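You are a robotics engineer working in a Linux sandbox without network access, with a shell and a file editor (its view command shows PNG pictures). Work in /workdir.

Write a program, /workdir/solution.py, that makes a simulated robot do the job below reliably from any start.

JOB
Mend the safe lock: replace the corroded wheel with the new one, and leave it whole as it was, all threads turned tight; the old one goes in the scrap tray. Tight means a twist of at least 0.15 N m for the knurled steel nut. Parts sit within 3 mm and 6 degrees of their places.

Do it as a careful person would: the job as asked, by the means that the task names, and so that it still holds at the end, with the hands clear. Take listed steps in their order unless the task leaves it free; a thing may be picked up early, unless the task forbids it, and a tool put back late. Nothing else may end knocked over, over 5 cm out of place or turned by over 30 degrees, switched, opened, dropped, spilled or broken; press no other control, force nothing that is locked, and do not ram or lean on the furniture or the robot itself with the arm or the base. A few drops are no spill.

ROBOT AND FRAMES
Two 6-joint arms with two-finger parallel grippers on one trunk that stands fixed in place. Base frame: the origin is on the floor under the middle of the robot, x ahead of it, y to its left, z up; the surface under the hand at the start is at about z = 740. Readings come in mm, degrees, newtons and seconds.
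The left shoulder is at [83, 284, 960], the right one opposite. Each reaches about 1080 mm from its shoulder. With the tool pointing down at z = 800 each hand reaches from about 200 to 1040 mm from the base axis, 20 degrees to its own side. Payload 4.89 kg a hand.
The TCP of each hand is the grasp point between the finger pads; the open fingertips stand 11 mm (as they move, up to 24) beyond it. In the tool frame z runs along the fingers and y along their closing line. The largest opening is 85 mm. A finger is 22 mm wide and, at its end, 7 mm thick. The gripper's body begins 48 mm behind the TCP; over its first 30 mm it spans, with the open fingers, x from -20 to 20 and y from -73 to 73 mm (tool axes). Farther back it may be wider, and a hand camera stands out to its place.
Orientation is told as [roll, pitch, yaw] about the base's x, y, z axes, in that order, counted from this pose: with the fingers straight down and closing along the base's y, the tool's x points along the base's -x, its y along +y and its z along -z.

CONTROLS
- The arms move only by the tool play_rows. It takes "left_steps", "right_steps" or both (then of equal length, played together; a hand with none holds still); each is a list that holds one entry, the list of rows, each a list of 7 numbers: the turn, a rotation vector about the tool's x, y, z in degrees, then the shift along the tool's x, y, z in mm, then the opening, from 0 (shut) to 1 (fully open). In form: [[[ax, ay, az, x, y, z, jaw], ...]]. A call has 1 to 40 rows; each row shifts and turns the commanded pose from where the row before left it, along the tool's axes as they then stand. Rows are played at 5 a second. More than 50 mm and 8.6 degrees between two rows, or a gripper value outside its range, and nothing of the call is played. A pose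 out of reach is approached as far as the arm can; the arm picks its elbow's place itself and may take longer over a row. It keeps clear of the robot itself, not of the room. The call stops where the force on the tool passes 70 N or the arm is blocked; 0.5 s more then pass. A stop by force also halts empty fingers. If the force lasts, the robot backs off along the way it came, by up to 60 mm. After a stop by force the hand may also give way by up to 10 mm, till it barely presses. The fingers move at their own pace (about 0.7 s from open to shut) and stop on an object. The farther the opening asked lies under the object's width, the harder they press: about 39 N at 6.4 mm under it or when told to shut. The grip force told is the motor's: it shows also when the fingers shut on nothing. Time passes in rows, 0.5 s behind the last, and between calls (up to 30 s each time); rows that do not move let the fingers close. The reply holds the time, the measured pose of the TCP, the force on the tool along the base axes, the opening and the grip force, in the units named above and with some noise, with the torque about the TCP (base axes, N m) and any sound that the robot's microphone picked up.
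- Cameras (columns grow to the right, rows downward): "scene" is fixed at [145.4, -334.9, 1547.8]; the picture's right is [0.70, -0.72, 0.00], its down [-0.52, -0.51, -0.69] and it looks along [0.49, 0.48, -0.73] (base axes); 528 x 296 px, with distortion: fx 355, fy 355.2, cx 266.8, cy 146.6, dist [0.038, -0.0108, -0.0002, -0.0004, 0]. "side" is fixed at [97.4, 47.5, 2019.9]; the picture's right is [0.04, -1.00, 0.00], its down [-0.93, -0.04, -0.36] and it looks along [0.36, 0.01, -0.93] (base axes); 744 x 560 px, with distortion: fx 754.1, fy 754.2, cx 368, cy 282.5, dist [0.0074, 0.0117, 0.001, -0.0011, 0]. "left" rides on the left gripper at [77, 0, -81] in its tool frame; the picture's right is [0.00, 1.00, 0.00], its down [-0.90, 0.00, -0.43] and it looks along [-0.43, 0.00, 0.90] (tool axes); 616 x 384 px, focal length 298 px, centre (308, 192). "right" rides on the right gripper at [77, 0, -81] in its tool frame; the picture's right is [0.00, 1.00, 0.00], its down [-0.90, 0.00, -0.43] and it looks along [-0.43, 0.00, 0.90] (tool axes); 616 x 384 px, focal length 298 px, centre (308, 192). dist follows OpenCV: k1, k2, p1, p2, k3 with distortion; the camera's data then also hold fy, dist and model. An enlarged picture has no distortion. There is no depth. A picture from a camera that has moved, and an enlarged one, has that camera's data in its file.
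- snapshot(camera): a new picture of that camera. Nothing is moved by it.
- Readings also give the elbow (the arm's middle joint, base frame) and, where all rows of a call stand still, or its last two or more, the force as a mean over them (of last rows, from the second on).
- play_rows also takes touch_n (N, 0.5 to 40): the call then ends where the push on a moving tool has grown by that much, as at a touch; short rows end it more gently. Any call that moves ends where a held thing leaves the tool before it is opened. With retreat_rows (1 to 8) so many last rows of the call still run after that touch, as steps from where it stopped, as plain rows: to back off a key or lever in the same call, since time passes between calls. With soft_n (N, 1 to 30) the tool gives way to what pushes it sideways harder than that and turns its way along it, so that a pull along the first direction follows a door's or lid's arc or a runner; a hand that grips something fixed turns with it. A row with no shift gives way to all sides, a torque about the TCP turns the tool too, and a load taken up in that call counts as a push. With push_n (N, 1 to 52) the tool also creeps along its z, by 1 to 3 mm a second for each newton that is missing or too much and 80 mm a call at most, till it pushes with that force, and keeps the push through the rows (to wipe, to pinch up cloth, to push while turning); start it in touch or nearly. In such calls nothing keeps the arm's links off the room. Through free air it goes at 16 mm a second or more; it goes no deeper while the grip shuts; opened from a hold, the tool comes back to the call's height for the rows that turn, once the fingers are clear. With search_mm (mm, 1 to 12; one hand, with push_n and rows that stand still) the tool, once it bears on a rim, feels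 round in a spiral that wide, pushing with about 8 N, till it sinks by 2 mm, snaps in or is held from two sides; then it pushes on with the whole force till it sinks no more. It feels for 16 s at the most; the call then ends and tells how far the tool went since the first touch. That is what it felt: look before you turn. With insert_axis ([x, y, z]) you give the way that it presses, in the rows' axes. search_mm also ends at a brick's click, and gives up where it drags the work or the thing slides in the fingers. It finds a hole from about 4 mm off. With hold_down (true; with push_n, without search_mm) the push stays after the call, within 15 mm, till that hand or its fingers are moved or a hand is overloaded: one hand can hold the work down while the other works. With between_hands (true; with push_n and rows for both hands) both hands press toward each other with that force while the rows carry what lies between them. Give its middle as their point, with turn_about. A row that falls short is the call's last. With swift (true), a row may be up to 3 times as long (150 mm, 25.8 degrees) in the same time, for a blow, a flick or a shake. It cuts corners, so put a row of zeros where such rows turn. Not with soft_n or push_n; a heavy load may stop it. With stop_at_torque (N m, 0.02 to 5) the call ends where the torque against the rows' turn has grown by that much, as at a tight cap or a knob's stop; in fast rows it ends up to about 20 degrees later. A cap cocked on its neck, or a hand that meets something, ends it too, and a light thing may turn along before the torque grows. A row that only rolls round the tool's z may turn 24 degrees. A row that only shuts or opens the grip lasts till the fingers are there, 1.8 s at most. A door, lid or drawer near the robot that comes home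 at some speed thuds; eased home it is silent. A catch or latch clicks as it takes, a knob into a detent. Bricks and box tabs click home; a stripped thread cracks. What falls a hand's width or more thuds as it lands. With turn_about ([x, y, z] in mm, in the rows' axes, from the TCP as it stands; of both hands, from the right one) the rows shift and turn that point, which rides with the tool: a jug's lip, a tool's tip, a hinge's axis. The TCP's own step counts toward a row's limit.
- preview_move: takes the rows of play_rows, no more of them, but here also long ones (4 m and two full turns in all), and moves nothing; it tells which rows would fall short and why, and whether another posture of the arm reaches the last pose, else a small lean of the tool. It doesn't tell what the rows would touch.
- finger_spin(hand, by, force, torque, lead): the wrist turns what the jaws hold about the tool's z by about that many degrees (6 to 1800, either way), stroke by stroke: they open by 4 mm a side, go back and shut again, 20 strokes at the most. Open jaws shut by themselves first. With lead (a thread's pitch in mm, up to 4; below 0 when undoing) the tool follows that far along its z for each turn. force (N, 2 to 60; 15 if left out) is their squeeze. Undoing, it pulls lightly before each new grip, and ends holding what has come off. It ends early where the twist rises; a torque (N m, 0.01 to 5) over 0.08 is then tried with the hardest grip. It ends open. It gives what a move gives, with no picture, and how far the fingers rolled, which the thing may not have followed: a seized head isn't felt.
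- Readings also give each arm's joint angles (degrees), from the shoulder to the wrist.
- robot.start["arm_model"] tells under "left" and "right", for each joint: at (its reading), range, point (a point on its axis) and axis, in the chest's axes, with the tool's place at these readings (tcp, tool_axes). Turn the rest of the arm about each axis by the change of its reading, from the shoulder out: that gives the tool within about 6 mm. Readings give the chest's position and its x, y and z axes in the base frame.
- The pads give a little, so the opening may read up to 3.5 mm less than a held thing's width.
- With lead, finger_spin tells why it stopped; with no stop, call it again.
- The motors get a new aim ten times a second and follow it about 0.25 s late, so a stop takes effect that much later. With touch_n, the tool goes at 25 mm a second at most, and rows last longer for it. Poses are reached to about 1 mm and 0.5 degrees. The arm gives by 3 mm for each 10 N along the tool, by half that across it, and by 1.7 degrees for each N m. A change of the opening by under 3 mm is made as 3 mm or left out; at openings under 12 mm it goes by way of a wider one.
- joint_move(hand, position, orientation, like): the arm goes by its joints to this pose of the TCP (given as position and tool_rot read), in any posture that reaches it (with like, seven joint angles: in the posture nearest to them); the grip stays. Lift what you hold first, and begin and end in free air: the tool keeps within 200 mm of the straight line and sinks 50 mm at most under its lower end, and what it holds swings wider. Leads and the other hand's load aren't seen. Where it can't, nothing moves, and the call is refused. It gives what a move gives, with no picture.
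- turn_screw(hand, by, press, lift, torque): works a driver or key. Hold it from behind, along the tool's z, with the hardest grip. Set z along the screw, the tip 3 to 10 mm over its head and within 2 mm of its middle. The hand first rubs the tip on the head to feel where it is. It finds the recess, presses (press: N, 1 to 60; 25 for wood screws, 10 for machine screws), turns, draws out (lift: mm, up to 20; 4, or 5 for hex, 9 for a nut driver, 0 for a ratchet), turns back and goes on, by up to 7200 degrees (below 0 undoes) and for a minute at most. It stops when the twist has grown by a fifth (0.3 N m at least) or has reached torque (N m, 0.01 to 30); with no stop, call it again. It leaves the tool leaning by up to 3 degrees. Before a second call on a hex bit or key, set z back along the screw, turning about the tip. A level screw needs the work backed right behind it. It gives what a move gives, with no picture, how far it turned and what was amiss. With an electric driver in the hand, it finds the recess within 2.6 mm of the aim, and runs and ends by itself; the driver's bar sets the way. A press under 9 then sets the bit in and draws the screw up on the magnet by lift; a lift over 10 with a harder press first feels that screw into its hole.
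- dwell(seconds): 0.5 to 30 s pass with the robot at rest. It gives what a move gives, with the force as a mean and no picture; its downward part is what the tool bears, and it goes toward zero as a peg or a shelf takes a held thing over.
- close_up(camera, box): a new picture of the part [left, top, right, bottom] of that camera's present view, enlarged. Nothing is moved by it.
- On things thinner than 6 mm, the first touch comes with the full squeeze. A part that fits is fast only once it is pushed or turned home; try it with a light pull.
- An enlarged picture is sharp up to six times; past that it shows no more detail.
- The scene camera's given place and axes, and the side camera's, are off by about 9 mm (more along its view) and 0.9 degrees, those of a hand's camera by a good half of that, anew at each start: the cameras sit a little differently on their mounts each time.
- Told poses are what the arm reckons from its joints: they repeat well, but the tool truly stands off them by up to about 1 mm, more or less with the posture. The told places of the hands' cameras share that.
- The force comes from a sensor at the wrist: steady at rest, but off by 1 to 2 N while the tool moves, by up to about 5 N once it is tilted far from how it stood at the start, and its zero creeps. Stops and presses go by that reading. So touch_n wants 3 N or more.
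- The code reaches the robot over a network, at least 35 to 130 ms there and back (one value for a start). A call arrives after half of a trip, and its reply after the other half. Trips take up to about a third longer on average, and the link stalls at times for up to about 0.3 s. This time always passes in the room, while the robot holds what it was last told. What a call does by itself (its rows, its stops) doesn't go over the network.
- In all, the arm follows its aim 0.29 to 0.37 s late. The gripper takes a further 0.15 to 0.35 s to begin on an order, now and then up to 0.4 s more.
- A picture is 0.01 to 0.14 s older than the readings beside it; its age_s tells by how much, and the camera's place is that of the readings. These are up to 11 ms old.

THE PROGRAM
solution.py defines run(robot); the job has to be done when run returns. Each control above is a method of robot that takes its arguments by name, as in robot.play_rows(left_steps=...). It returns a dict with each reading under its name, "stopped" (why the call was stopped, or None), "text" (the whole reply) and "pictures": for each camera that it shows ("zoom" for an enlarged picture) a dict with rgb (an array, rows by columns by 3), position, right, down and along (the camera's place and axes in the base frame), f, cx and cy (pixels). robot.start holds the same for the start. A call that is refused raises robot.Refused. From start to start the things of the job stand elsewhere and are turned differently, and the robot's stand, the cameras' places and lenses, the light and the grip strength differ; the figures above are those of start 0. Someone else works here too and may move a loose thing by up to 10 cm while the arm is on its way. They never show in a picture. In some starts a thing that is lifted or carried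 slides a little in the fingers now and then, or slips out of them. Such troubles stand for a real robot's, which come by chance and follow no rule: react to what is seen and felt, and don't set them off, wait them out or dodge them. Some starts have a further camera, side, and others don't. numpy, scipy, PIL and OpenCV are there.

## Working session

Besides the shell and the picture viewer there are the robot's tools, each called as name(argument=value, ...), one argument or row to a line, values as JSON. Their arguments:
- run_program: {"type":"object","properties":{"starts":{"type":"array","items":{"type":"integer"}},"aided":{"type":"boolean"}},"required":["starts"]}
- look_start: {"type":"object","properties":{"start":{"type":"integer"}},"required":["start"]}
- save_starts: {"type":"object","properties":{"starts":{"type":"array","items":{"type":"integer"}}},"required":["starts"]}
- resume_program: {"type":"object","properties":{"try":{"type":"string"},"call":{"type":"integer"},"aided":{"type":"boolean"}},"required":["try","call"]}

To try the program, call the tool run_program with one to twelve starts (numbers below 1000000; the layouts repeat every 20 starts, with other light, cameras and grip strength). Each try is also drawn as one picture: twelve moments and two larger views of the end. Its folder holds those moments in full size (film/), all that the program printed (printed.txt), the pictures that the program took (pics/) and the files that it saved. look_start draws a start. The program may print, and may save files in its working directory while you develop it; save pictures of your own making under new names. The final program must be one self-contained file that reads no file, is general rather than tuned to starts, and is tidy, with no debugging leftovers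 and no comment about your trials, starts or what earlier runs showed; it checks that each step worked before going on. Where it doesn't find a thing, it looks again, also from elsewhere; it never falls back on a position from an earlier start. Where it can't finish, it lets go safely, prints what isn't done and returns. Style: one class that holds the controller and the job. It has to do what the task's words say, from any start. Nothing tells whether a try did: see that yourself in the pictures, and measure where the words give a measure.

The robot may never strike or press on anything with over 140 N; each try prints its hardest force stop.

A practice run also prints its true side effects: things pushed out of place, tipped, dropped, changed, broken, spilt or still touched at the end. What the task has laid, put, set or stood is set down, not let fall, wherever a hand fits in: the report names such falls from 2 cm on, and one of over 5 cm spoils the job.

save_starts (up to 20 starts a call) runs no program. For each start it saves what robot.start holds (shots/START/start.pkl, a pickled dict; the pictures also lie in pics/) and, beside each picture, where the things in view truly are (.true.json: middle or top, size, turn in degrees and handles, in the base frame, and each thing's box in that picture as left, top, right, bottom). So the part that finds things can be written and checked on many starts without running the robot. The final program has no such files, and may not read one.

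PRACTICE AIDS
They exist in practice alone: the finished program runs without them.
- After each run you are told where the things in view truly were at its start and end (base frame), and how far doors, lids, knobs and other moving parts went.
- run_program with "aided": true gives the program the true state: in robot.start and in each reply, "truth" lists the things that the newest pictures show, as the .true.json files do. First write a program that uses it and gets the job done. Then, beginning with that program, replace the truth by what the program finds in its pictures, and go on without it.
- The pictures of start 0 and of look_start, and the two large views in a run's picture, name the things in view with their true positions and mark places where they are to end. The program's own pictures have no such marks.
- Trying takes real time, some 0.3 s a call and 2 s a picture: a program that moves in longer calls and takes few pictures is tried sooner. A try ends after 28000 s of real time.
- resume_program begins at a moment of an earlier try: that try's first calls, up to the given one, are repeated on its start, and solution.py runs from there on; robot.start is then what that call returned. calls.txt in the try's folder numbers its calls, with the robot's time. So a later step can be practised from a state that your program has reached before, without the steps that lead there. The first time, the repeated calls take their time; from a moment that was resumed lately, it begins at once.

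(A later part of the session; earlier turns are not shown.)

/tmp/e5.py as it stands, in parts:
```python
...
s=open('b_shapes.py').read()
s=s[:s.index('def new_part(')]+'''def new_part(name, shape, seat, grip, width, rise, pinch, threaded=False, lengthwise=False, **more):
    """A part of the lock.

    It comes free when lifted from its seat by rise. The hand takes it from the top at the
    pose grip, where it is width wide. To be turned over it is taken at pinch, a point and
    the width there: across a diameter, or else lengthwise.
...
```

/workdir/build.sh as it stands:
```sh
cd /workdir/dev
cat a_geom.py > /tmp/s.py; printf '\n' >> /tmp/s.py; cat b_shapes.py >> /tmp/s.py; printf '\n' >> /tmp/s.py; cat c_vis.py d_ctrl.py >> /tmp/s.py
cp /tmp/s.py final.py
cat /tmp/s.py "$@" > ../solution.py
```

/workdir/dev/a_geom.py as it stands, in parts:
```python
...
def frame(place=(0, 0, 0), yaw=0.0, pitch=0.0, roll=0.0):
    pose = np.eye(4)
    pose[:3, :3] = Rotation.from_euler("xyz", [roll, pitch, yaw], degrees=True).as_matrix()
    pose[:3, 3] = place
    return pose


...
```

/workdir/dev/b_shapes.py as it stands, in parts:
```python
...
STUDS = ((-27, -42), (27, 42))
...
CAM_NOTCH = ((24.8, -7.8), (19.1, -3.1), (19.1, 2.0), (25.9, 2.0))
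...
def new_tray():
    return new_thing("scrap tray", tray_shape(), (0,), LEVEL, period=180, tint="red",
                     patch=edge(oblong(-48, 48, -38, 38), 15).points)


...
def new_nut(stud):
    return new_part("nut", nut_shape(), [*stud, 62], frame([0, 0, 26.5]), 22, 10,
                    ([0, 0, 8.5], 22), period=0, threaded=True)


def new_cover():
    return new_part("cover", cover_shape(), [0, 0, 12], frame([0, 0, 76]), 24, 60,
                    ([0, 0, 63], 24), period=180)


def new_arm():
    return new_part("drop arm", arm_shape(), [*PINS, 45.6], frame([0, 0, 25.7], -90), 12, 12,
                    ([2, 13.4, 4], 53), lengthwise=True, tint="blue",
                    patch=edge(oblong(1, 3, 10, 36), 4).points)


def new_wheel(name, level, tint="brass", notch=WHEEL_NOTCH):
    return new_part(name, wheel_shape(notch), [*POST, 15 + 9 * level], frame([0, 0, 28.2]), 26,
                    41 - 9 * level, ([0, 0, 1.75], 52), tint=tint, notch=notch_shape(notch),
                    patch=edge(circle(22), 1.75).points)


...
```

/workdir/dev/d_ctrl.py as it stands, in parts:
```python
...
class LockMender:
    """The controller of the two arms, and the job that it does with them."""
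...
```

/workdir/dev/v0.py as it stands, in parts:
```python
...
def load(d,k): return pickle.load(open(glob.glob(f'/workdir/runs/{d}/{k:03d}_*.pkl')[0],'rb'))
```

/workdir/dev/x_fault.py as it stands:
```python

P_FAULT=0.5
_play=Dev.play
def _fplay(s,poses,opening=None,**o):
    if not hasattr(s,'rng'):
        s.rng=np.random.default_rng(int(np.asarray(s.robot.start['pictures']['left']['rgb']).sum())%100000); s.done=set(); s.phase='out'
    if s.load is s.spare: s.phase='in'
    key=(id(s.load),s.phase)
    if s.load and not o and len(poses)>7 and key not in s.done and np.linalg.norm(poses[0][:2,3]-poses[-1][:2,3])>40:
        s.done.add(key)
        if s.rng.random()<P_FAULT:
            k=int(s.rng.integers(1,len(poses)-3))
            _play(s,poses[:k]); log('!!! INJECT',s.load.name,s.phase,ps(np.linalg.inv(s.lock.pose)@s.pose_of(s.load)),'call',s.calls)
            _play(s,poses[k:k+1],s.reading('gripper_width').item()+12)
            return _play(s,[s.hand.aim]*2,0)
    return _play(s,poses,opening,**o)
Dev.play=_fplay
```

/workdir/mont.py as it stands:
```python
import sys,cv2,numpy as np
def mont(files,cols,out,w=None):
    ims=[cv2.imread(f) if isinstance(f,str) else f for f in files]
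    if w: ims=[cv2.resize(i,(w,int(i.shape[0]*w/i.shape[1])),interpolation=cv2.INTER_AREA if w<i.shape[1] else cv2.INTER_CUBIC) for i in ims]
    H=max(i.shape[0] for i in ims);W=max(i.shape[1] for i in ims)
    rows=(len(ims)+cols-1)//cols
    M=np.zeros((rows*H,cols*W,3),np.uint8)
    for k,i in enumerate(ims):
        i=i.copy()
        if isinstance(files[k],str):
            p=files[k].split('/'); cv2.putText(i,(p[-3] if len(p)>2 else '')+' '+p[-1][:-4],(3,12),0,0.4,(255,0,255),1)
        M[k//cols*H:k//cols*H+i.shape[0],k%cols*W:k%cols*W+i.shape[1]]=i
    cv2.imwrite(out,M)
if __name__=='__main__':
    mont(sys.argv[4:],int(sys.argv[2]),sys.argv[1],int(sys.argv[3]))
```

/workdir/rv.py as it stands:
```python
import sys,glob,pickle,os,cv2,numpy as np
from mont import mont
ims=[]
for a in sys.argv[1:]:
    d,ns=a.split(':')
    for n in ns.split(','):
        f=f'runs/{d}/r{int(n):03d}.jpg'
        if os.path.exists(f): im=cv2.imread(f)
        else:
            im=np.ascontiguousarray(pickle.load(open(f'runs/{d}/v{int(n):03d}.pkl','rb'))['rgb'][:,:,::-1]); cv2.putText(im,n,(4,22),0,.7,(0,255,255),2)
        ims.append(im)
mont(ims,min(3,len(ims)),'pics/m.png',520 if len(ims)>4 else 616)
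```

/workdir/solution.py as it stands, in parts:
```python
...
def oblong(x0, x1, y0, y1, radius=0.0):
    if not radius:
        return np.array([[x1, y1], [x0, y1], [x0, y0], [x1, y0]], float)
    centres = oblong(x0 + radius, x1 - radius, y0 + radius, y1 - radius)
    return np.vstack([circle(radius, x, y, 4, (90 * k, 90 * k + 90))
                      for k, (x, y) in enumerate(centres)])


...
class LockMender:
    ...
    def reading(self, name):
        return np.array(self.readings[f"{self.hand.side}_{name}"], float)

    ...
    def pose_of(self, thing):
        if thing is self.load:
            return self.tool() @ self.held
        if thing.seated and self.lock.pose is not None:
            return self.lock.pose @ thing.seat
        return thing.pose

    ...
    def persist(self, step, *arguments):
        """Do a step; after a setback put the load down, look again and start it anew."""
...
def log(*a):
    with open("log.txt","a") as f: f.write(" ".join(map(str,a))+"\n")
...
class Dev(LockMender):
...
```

run_program(
  starts=[0,2,3,4,6,13,16,26],
  aided=true,
)

```text
start 0: the program ran to its end; ended at 3014 s after 1331 calls; force stops 0; side effects: none; picture: runs/021_start0/film.png
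truly, at the start (base frame, mm): wheel middle [512.0, 248.0, 761.0], turned -107.0 degrees; safe lock cover middle [635.0, 20.0, 784.0], turned -90.0 degrees; knurled steel nut middle [662.0, 62.0, 809.0], turned -90.0 degrees; knurled steel nut middle [608.0, -22.0, 809.0], turned -90.0 degrees; scrap top [546.0, -200.0, 744.0], turned -65.0 degrees; scrap tray middle [546.0, -200.0, 752.0], turned -65.0 degrees; safe lock parts board middle [596.0, 301.0, 748.0], turned -107.0 degrees; safe lock plate middle [635.0, 20.0, 775.0], turned -90.0 degrees; safe lock leaflet middle [865.0, 20.0, 873.0], turned -90.0 degrees
truly, at the end (base frame, mm): wheel middle [643.0, 42.0, 759.0], turned -93.0 degrees; wheel middle [643.0, 42.0, 768.0], turned -106.0 degrees; wheel middle [643.0, 42.0, 777.0], turned -93.0 degrees; drive cam middle [643.0, 42.0, 786.0], turned -93.0 degrees; blue drop arm middle [657.0, 8.0, 790.0], turned -93.0 degrees; safe lock cover middle [456.0, -38.0, 772.0], turned 20.0 degrees; knurled steel nut middle [526.0, 92.0, 746.0], turned -104.0 degrees; knurled steel nut middle [525.0, 17.0, 746.0], turned -130.0 degrees; corroded wheel middle [545.0, -200.0, 748.0], turned -93.0 degrees; scrap top [546.0, -200.0, 744.0], turned -65.0 degrees; safe lock parts board middle [596.0, 301.0, 748.0], turned -107.0 degrees; scrap tray middle [546.0, -200.0, 752.0], turned -65.0 degrees
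Starting the step anew: the nut slipped out of the fingers.
Starting the step anew: the nut slipped out of the fingers.
Starting the step anew: the cover slipped out of the fingers.
Starting the step anew: the right hand did not get to where it was sent.
Starting the step anew: the right hand did not get to where it was sent.
Starting the step anew: the right hand did not get to where it was sent.
Starting the step anew: the fingers missed the cover.
Starting the step anew: the fingers missed the cover.
Starting the step anew: the drop arm slipped out of the fingers.
Starting the step anew: the corroded wheel slipped out of the fingers.
Starting the step anew: the new wheel slipped out of the fingers.
Starting the step anew: the drive cam slipped out of the fingers.
Starting the step anew: the cover could not be approached.
Starting the step anew: the fingers missed the cover.
Starting the step anew: the fingers missed the cover.
Starting the step anew: the cover could not be approached.
Starting the step anew: the cover could not be approached.
Starting the step anew: the fingers missed the cover.
Starting the step anew: the cover could not be approached.
The job is not done: the fingers missed the cover. Not in the lock: nut, nut, cover, corroded wheel.

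start 2: the program ran to its end; ended at 1396 s after 712 calls; force stops 0; side effects: none; picture: runs/021_start2/film.png
truly, at the start (base frame, mm): wheel middle [541.0, 236.0, 761.0], turned -89.0 degrees; safe lock cover middle [685.0, 70.0, 784.0], turned -90.0 degrees; knurled steel nut middle [712.0, 112.0, 809.0], turned -90.0 degrees; knurled steel nut middle [658.0, 28.0, 809.0], turned -90.0 degrees; scrap top [675.0, -123.0, 744.0], turned -127.0 degrees; safe lock parts board middle [605.0, 313.0, 748.0], turned -89.0 degrees; scrap tray middle [675.0, -123.0, 752.0], turned -127.0 degrees; safe lock leaflet middle [897.0, 112.0, 873.0], turned -86.0 degrees; safe lock plate middle [685.0, 70.0, 775.0], turned -90.0 degrees
truly, at the end (base frame, mm): wheel middle [685.0, 84.0, 759.0], turned -90.0 degrees; wheel middle [685.0, 84.0, 768.0], turned -90.0 degrees; wheel middle [685.0, 84.0, 777.0], turned -91.0 degrees; drive cam middle [685.0, 84.0, 786.0], turned -90.0 degrees; blue drop arm middle [701.0, 52.0, 790.0], turned -90.0 degrees; safe lock cover middle [685.0, 70.0, 784.0], turned -90.0 degrees; knurled steel nut middle [712.0, 112.0, 809.0], turned -59.0 degrees; knurled steel nut middle [658.0, 28.0, 809.0], turned 13.0 degrees; corroded wheel middle [668.0, -136.0, 748.0], turned -89.0 degrees; scrap top [668.0, -136.0, 744.0], turned -118.0 degrees; safe lock parts board middle [605.0, 313.0, 748.0], turned -89.0 degrees; scrap tray middle [668.0, -136.0, 752.0], turned -118.0 degrees
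Starting the step anew: the nut slipped out of the fingers.
Starting the step anew: the cover slipped out of the fingers.
Starting the step anew: the drop arm slipped out of the fingers.
Starting the step anew: the corroded wheel slipped out of the fingers.
Starting the step anew: the new wheel slipped out of the fingers.
Starting the step anew: the drive cam slipped out of the fingers.
Starting the step anew: the cover slipped out of the fingers.
The lock is mended and shut, and the corroded wheel lies in the scrap tray.

start 3: the program ran to its end; ended at 1648 s after 862 calls; force stops 0; side effects: none; picture: runs/021_start3/film.png
truly, at the start (base frame, mm): wheel middle [587.0, 176.0, 761.0], turned -92.0 degrees; safe lock cover middle [735.0, -30.0, 784.0], turned -90.0 degrees; knurled steel nut middle [762.0, 12.0, 809.0], turned -90.0 degrees; knurled steel nut middle [708.0, -72.0, 809.0], turned -90.0 degrees; scrap top [721.0, -190.0, 744.0], turned -110.0 degrees; safe lock parts board middle [655.0, 248.0, 748.0], turned -92.0 degrees; scrap tray middle [721.0, -190.0, 752.0], turned -110.0 degrees; safe lock plate middle [735.0, -30.0, 775.0], turned -90.0 degrees
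truly, at the end (base frame, mm): wheel middle [733.0, -16.0, 777.0], turned -90.0 degrees; safe lock cover middle [734.0, -30.0, 784.0], turned -90.0 degrees; knurled steel nut middle [761.0, 12.0, 809.0], turned 101.0 degrees; knurled steel nut middle [706.0, -72.0, 809.0], turned -155.0 degrees; corroded wheel middle [721.0, -190.0, 748.0], turned -91.0 degrees; scrap top [721.0, -190.0, 744.0], turned -110.0 degrees; safe lock parts board middle [655.0, 248.0, 748.0], turned -92.0 degrees; scrap tray middle [721.0, -190.0, 752.0], turned -110.0 degrees
Starting the step anew: the nut slipped out of the fingers.
Starting the step anew: the nut slipped out of the fingers.
Starting the step anew: the cover slipped out of the fingers.
Starting the step anew: the cover slipped out of the fingers.
Starting the step anew: the drop arm slipped out of the fingers.
Starting the step anew: the drive cam slipped out of the fingers.
Starting the step anew: the corroded wheel slipped out of the fingers.
Starting the step anew: the drive cam slipped out of the fingers.
Starting the step anew: the nut slipped out of the fingers.
Starting the step anew: the nut slipped out of the fingers.
The lock is mended and shut, and the corroded wheel lies in the scrap tray.

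start 4: the program ran to its end; ended at 2192 s after 1114 calls; force stops 0; side effects: none; picture: runs/021_start4/film.png
truly, at the start (base frame, mm): wheel middle [493.0, 208.0, 761.0], turned -82.0 degrees; safe lock cover middle [635.0, 20.0, 784.0], turned -90.0 degrees; knurled steel nut middle [662.0, 62.0, 809.0], turned -90.0 degrees; knurled steel nut middle [608.0, -22.0, 809.0], turned -90.0 degrees; scrap top [638.0, -196.0, 744.0], turned -123.0 degrees; scrap tray middle [638.0, -196.0, 752.0], turned -123.0 degrees; safe lock plate middle [635.0, 20.0, 775.0], turned -90.0 degrees; safe lock parts board middle [547.0, 291.0, 748.0], turned -82.0 degrees; safe lock leaflet middle [867.0, 37.0, 873.0], turned -86.0 degrees
truly, at the end (base frame, mm): wheel middle [635.0, 33.0, 777.0], turned -91.0 degrees; safe lock cover middle [636.0, 19.0, 784.0], turned -90.0 degrees; knurled steel nut middle [663.0, 61.0, 809.0], turned -55.0 degrees; knurled steel nut middle [609.0, -23.0, 809.0], turned 79.0 degrees; corroded wheel middle [638.0, -195.0, 748.0], turned -90.0 degrees; scrap top [638.0, -196.0, 744.0], turned -123.0 degrees; safe lock parts board middle [547.0, 291.0, 748.0], turned -82.0 degrees; scrap tray middle [638.0, -196.0, 752.0], turned -123.0 degrees
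Starting the step anew: the cover slipped out of the fingers.
Starting the step anew: the drop arm slipped out of the fingers.
Starting the step anew: the fingers missed the drop arm.
Starting the step anew: the drop arm could not be approached.
Starting the step anew: the drop arm could not be approached.
Starting the step anew: the drop arm could not be approached.
Starting the step anew: the drop arm could not be approached.
Starting the step anew: the drive cam slipped out of the fingers.
Starting the step anew: the corroded wheel slipped out of the fingers.
Starting the step anew: the drive cam slipped out of the fingers.
Starting the step anew: the cover slipped out of the fingers.
Starting the step anew: the nut slipped out of the fingers.
The lock is mended and shut, and the corroded wheel lies in the scrap tray.

start 6: the program ran to its end; ended at 2534 s after 1261 calls; force stops 0; side effects: none; picture: runs/021_start6/film.png
truly, at the start (base frame, mm): wheel middle [593.0, 223.0, 761.0], turned -90.0 degrees; safe lock cover middle [735.0, 20.0, 784.0], turned -90.0 degrees; knurled steel nut middle [762.0, 62.0, 809.0], turned -90.0 degrees; knurled steel nut middle [708.0, -22.0, 809.0], turned -90.0 degrees; scrap top [705.0, -237.0, 744.0], turned -121.0 degrees; safe lock parts board middle [658.0, 297.0, 748.0], turned -90.0 degrees; scrap tray middle [705.0, -237.0, 752.0], turned -121.0 degrees; safe lock plate middle [735.0, 20.0, 775.0], turned -90.0 degrees; safe lock leaflet middle [952.0, -3.0, 873.0], turned -87.0 degrees
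truly, at the end (base frame, mm): wheel middle [734.0, 34.0, 759.0], turned -90.0 degrees; wheel middle [734.0, 34.0, 768.0], turned -90.0 degrees; wheel middle [735.0, 34.0, 777.0], turned -90.0 degrees; drive cam middle [735.0, 34.0, 786.0], turned -90.0 degrees; blue drop arm middle [750.0, 2.0, 790.0], turned -90.0 degrees; safe lock cover middle [608.0, -96.0, 774.0], turned -107.0 degrees; knurled steel nut middle [625.0, 92.0, 746.0], turned -103.0 degrees; knurled steel nut middle [607.0, 22.0, 746.0], turned 179.0 degrees; corroded wheel middle [705.0, -237.0, 748.0], turned -90.0 degrees; scrap top [705.0, -237.0, 744.0], turned -121.0 degrees; safe lock parts board middle [658.0, 297.0, 748.0], turned -90.0 degrees; scrap tray middle [705.0, -237.0, 752.0], turned -121.0 degrees
Starting the step anew: the nut slipped out of the fingers.
Starting the step anew: the nut slipped out of the fingers.
Starting the step anew: the cover slipped out of the fingers.
Starting the step anew: the fingers missed the cover.
Starting the step anew: the cover could not be approached.
Starting the step anew: the cover could not be approached.
Starting the step anew: the fingers missed the cover.
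Starting the step anew: the cover could not be approached.
Starting the step anew: the drop arm slipped out of the fingers.
Starting the step anew: the right hand did not get to where it was sent.
Starting the step anew: the fingers missed the cover.
Starting the step anew: the fingers missed the cover.
Starting the step anew: the right hand did not get to where it was sent.
Starting the step anew: the fingers missed the cover.
Starting the step anew: the cover could not be approached.
Starting the step anew: the fingers missed the cover.
The job is not done: the right hand did not get to where it was sent. Not in the lock: nut, nut, cover, corroded wheel.

start 13: the program ran to its end; ended at 1550 s after 797 calls; force stops 0; side effects: none; picture: runs/021_start13/film.png
truly, at the start (base frame, mm): wheel middle [566.0, 210.0, 761.0], turned -74.0 degrees; safe lock cover middle [685.0, 70.0, 784.0], turned -90.0 degrees; knurled steel nut middle [712.0, 112.0, 809.0], turned -90.0 degrees; knurled steel nut middle [658.0, 28.0, 809.0], turned -90.0 degrees; scrap top [708.0, -164.0, 744.0], turned -76.0 degrees; scrap tray middle [708.0, -164.0, 752.0], turned -76.0 degrees; safe lock parts board middle [609.0, 300.0, 748.0], turned -74.0 degrees; safe lock plate middle [685.0, 70.0, 775.0], turned -90.0 degrees
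truly, at the end (base frame, mm): wheel middle [685.0, 85.0, 777.0], turned -90.0 degrees; safe lock cover middle [686.0, 72.0, 784.0], turned -90.0 degrees; knurled steel nut middle [712.0, 114.0, 809.0], turned -75.0 degrees; knurled steel nut middle [658.0, 29.0, 809.0], turned 23.0 degrees; corroded wheel middle [708.0, -165.0, 748.0], turned -90.0 degrees; scrap top [708.0, -164.0, 744.0], turned -76.0 degrees; safe lock parts board middle [609.0, 300.0, 748.0], turned -74.0 degrees; scrap tray middle [708.0, -164.0, 752.0], turned -76.0 degrees
Starting the step anew: the nut slipped out of the fingers.
Starting the step anew: the nut slipped out of the fingers.
Starting the step anew: the cover slipped out of the fingers.
Starting the step anew: the drop arm slipped out of the fingers.
Starting the step anew: the corroded wheel slipped out of the fingers.
Starting the step anew: the new wheel slipped out of the fingers.
Starting the step anew: the drop arm slipped out of the fingers.
Starting the step anew: the nut slipped out of the fingers.
The lock is mended and shut, and the corroded wheel lies in the scrap tray.

start 16: the program ran to its end; ended at 1455 s after 796 calls; force stops 0; side effects: none; picture: runs/021_start16/film.png
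truly, at the start (base frame, mm): wheel middle [523.0, 173.0, 761.0], turned -85.0 degrees; safe lock cover middle [635.0, -30.0, 784.0], turned -90.0 degrees; knurled steel nut middle [662.0, 12.0, 809.0], turned -90.0 degrees; knurled steel nut middle [608.0, -72.0, 809.0], turned -90.0 degrees; scrap top [665.0, -286.0, 744.0], turned -118.0 degrees; safe lock parts board middle [582.0, 253.0, 748.0], turned -85.0 degrees; safe lock plate middle [635.0, -30.0, 775.0], turned -90.0 degrees; scrap tray middle [665.0, -286.0, 752.0], turned -118.0 degrees; safe lock leaflet middle [858.0, -23.0, 873.0], turned -88.0 degrees
truly, at the end (base frame, mm): wheel middle [642.0, -17.0, 759.0], turned -97.0 degrees; wheel middle [642.0, -17.0, 768.0], turned -98.0 degrees; wheel middle [641.0, -17.0, 777.0], turned -97.0 degrees; drive cam middle [641.0, -17.0, 786.0], turned -93.0 degrees; blue drop arm middle [656.0, -50.0, 790.0], turned -92.0 degrees; safe lock cover middle [641.0, -32.0, 784.0], turned -92.0 degrees; knurled steel nut middle [669.0, 10.0, 809.0], turned 46.0 degrees; knurled steel nut middle [612.0, -72.0, 809.0], turned -40.0 degrees; corroded wheel middle [665.0, -286.0, 748.0], turned -90.0 degrees; scrap top [665.0, -286.0, 744.0], turned -118.0 degrees; scrap tray middle [665.0, -286.0, 752.0], turned -118.0 degrees; safe lock parts board middle [582.0, 253.0, 748.0], turned -85.0 degrees
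Starting the step anew: the nut slipped out of the fingers.
Starting the step anew: the cover slipped out of the fingers.
Starting the step anew: the drop arm slipped out of the fingers.
Starting the step anew: the drive cam slipped out of the fingers.
Starting the step anew: the corroded wheel slipped out of the fingers.
Starting the step anew: the drive cam slipped out of the fingers.
Starting the step anew: the drop arm slipped out of the fingers.
Starting the step anew: the cover slipped out of the fingers.
Starting the step anew: the nut slipped out of the fingers.
The lock is mended and shut, and the corroded wheel lies in the scrap tray.

start 26: the program ran to its end; ended at 1752 s after 899 calls; force stops 0; side effects: none; picture: runs/021_start26/film.png
truly, at the start (base frame, mm): wheel middle [593.0, 223.0, 761.0], turned -90.0 degrees; safe lock cover middle [735.0, 20.0, 784.0], turned -90.0 degrees; knurled steel nut middle [762.0, 62.0, 809.0], turned -90.0 degrees; knurled steel nut middle [708.0, -22.0, 809.0], turned -90.0 degrees; scrap top [705.0, -237.0, 744.0], turned -121.0 degrees; scrap tray middle [705.0, -237.0, 752.0], turned -121.0 degrees; safe lock parts board middle [658.0, 297.0, 748.0], turned -90.0 degrees; safe lock plate middle [735.0, 20.0, 775.0], turned -90.0 degrees
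truly, at the end (base frame, mm): wheel middle [738.0, 34.0, 777.0], turned -88.0 degrees; safe lock cover middle [739.0, 20.0, 784.0], turned -88.0 degrees; knurled steel nut middle [764.0, 63.0, 809.0], turned 18.0 degrees; knurled steel nut middle [713.0, -23.0, 809.0], turned -8.0 degrees; corroded wheel middle [706.0, -237.0, 748.0], turned -88.0 degrees; scrap top [705.0, -237.0, 744.0], turned -121.0 degrees; safe lock parts board middle [658.0, 297.0, 748.0], turned -90.0 degrees; scrap tray middle [705.0, -237.0, 752.0], turned -121.0 degrees
Starting the step anew: the nut slipped out of the fingers.
Starting the step anew: the nut slipped out of the fingers.
Starting the step anew: the cover slipped out of the fingers.
Starting the step anew: the drop arm slipped out of the fingers.
Starting the step anew: the drop arm slipped out of the fingers.
Starting the step anew: the corroded wheel slipped out of the fingers.
Starting the step anew: the new wheel slipped out of the fingers.
Starting the step anew: the drive cam slipped out of the fingers.
Starting the step anew: the cover slipped out of the fingers.
The lock is mended and shut, and the corroded wheel lies in the scrap tray.
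```

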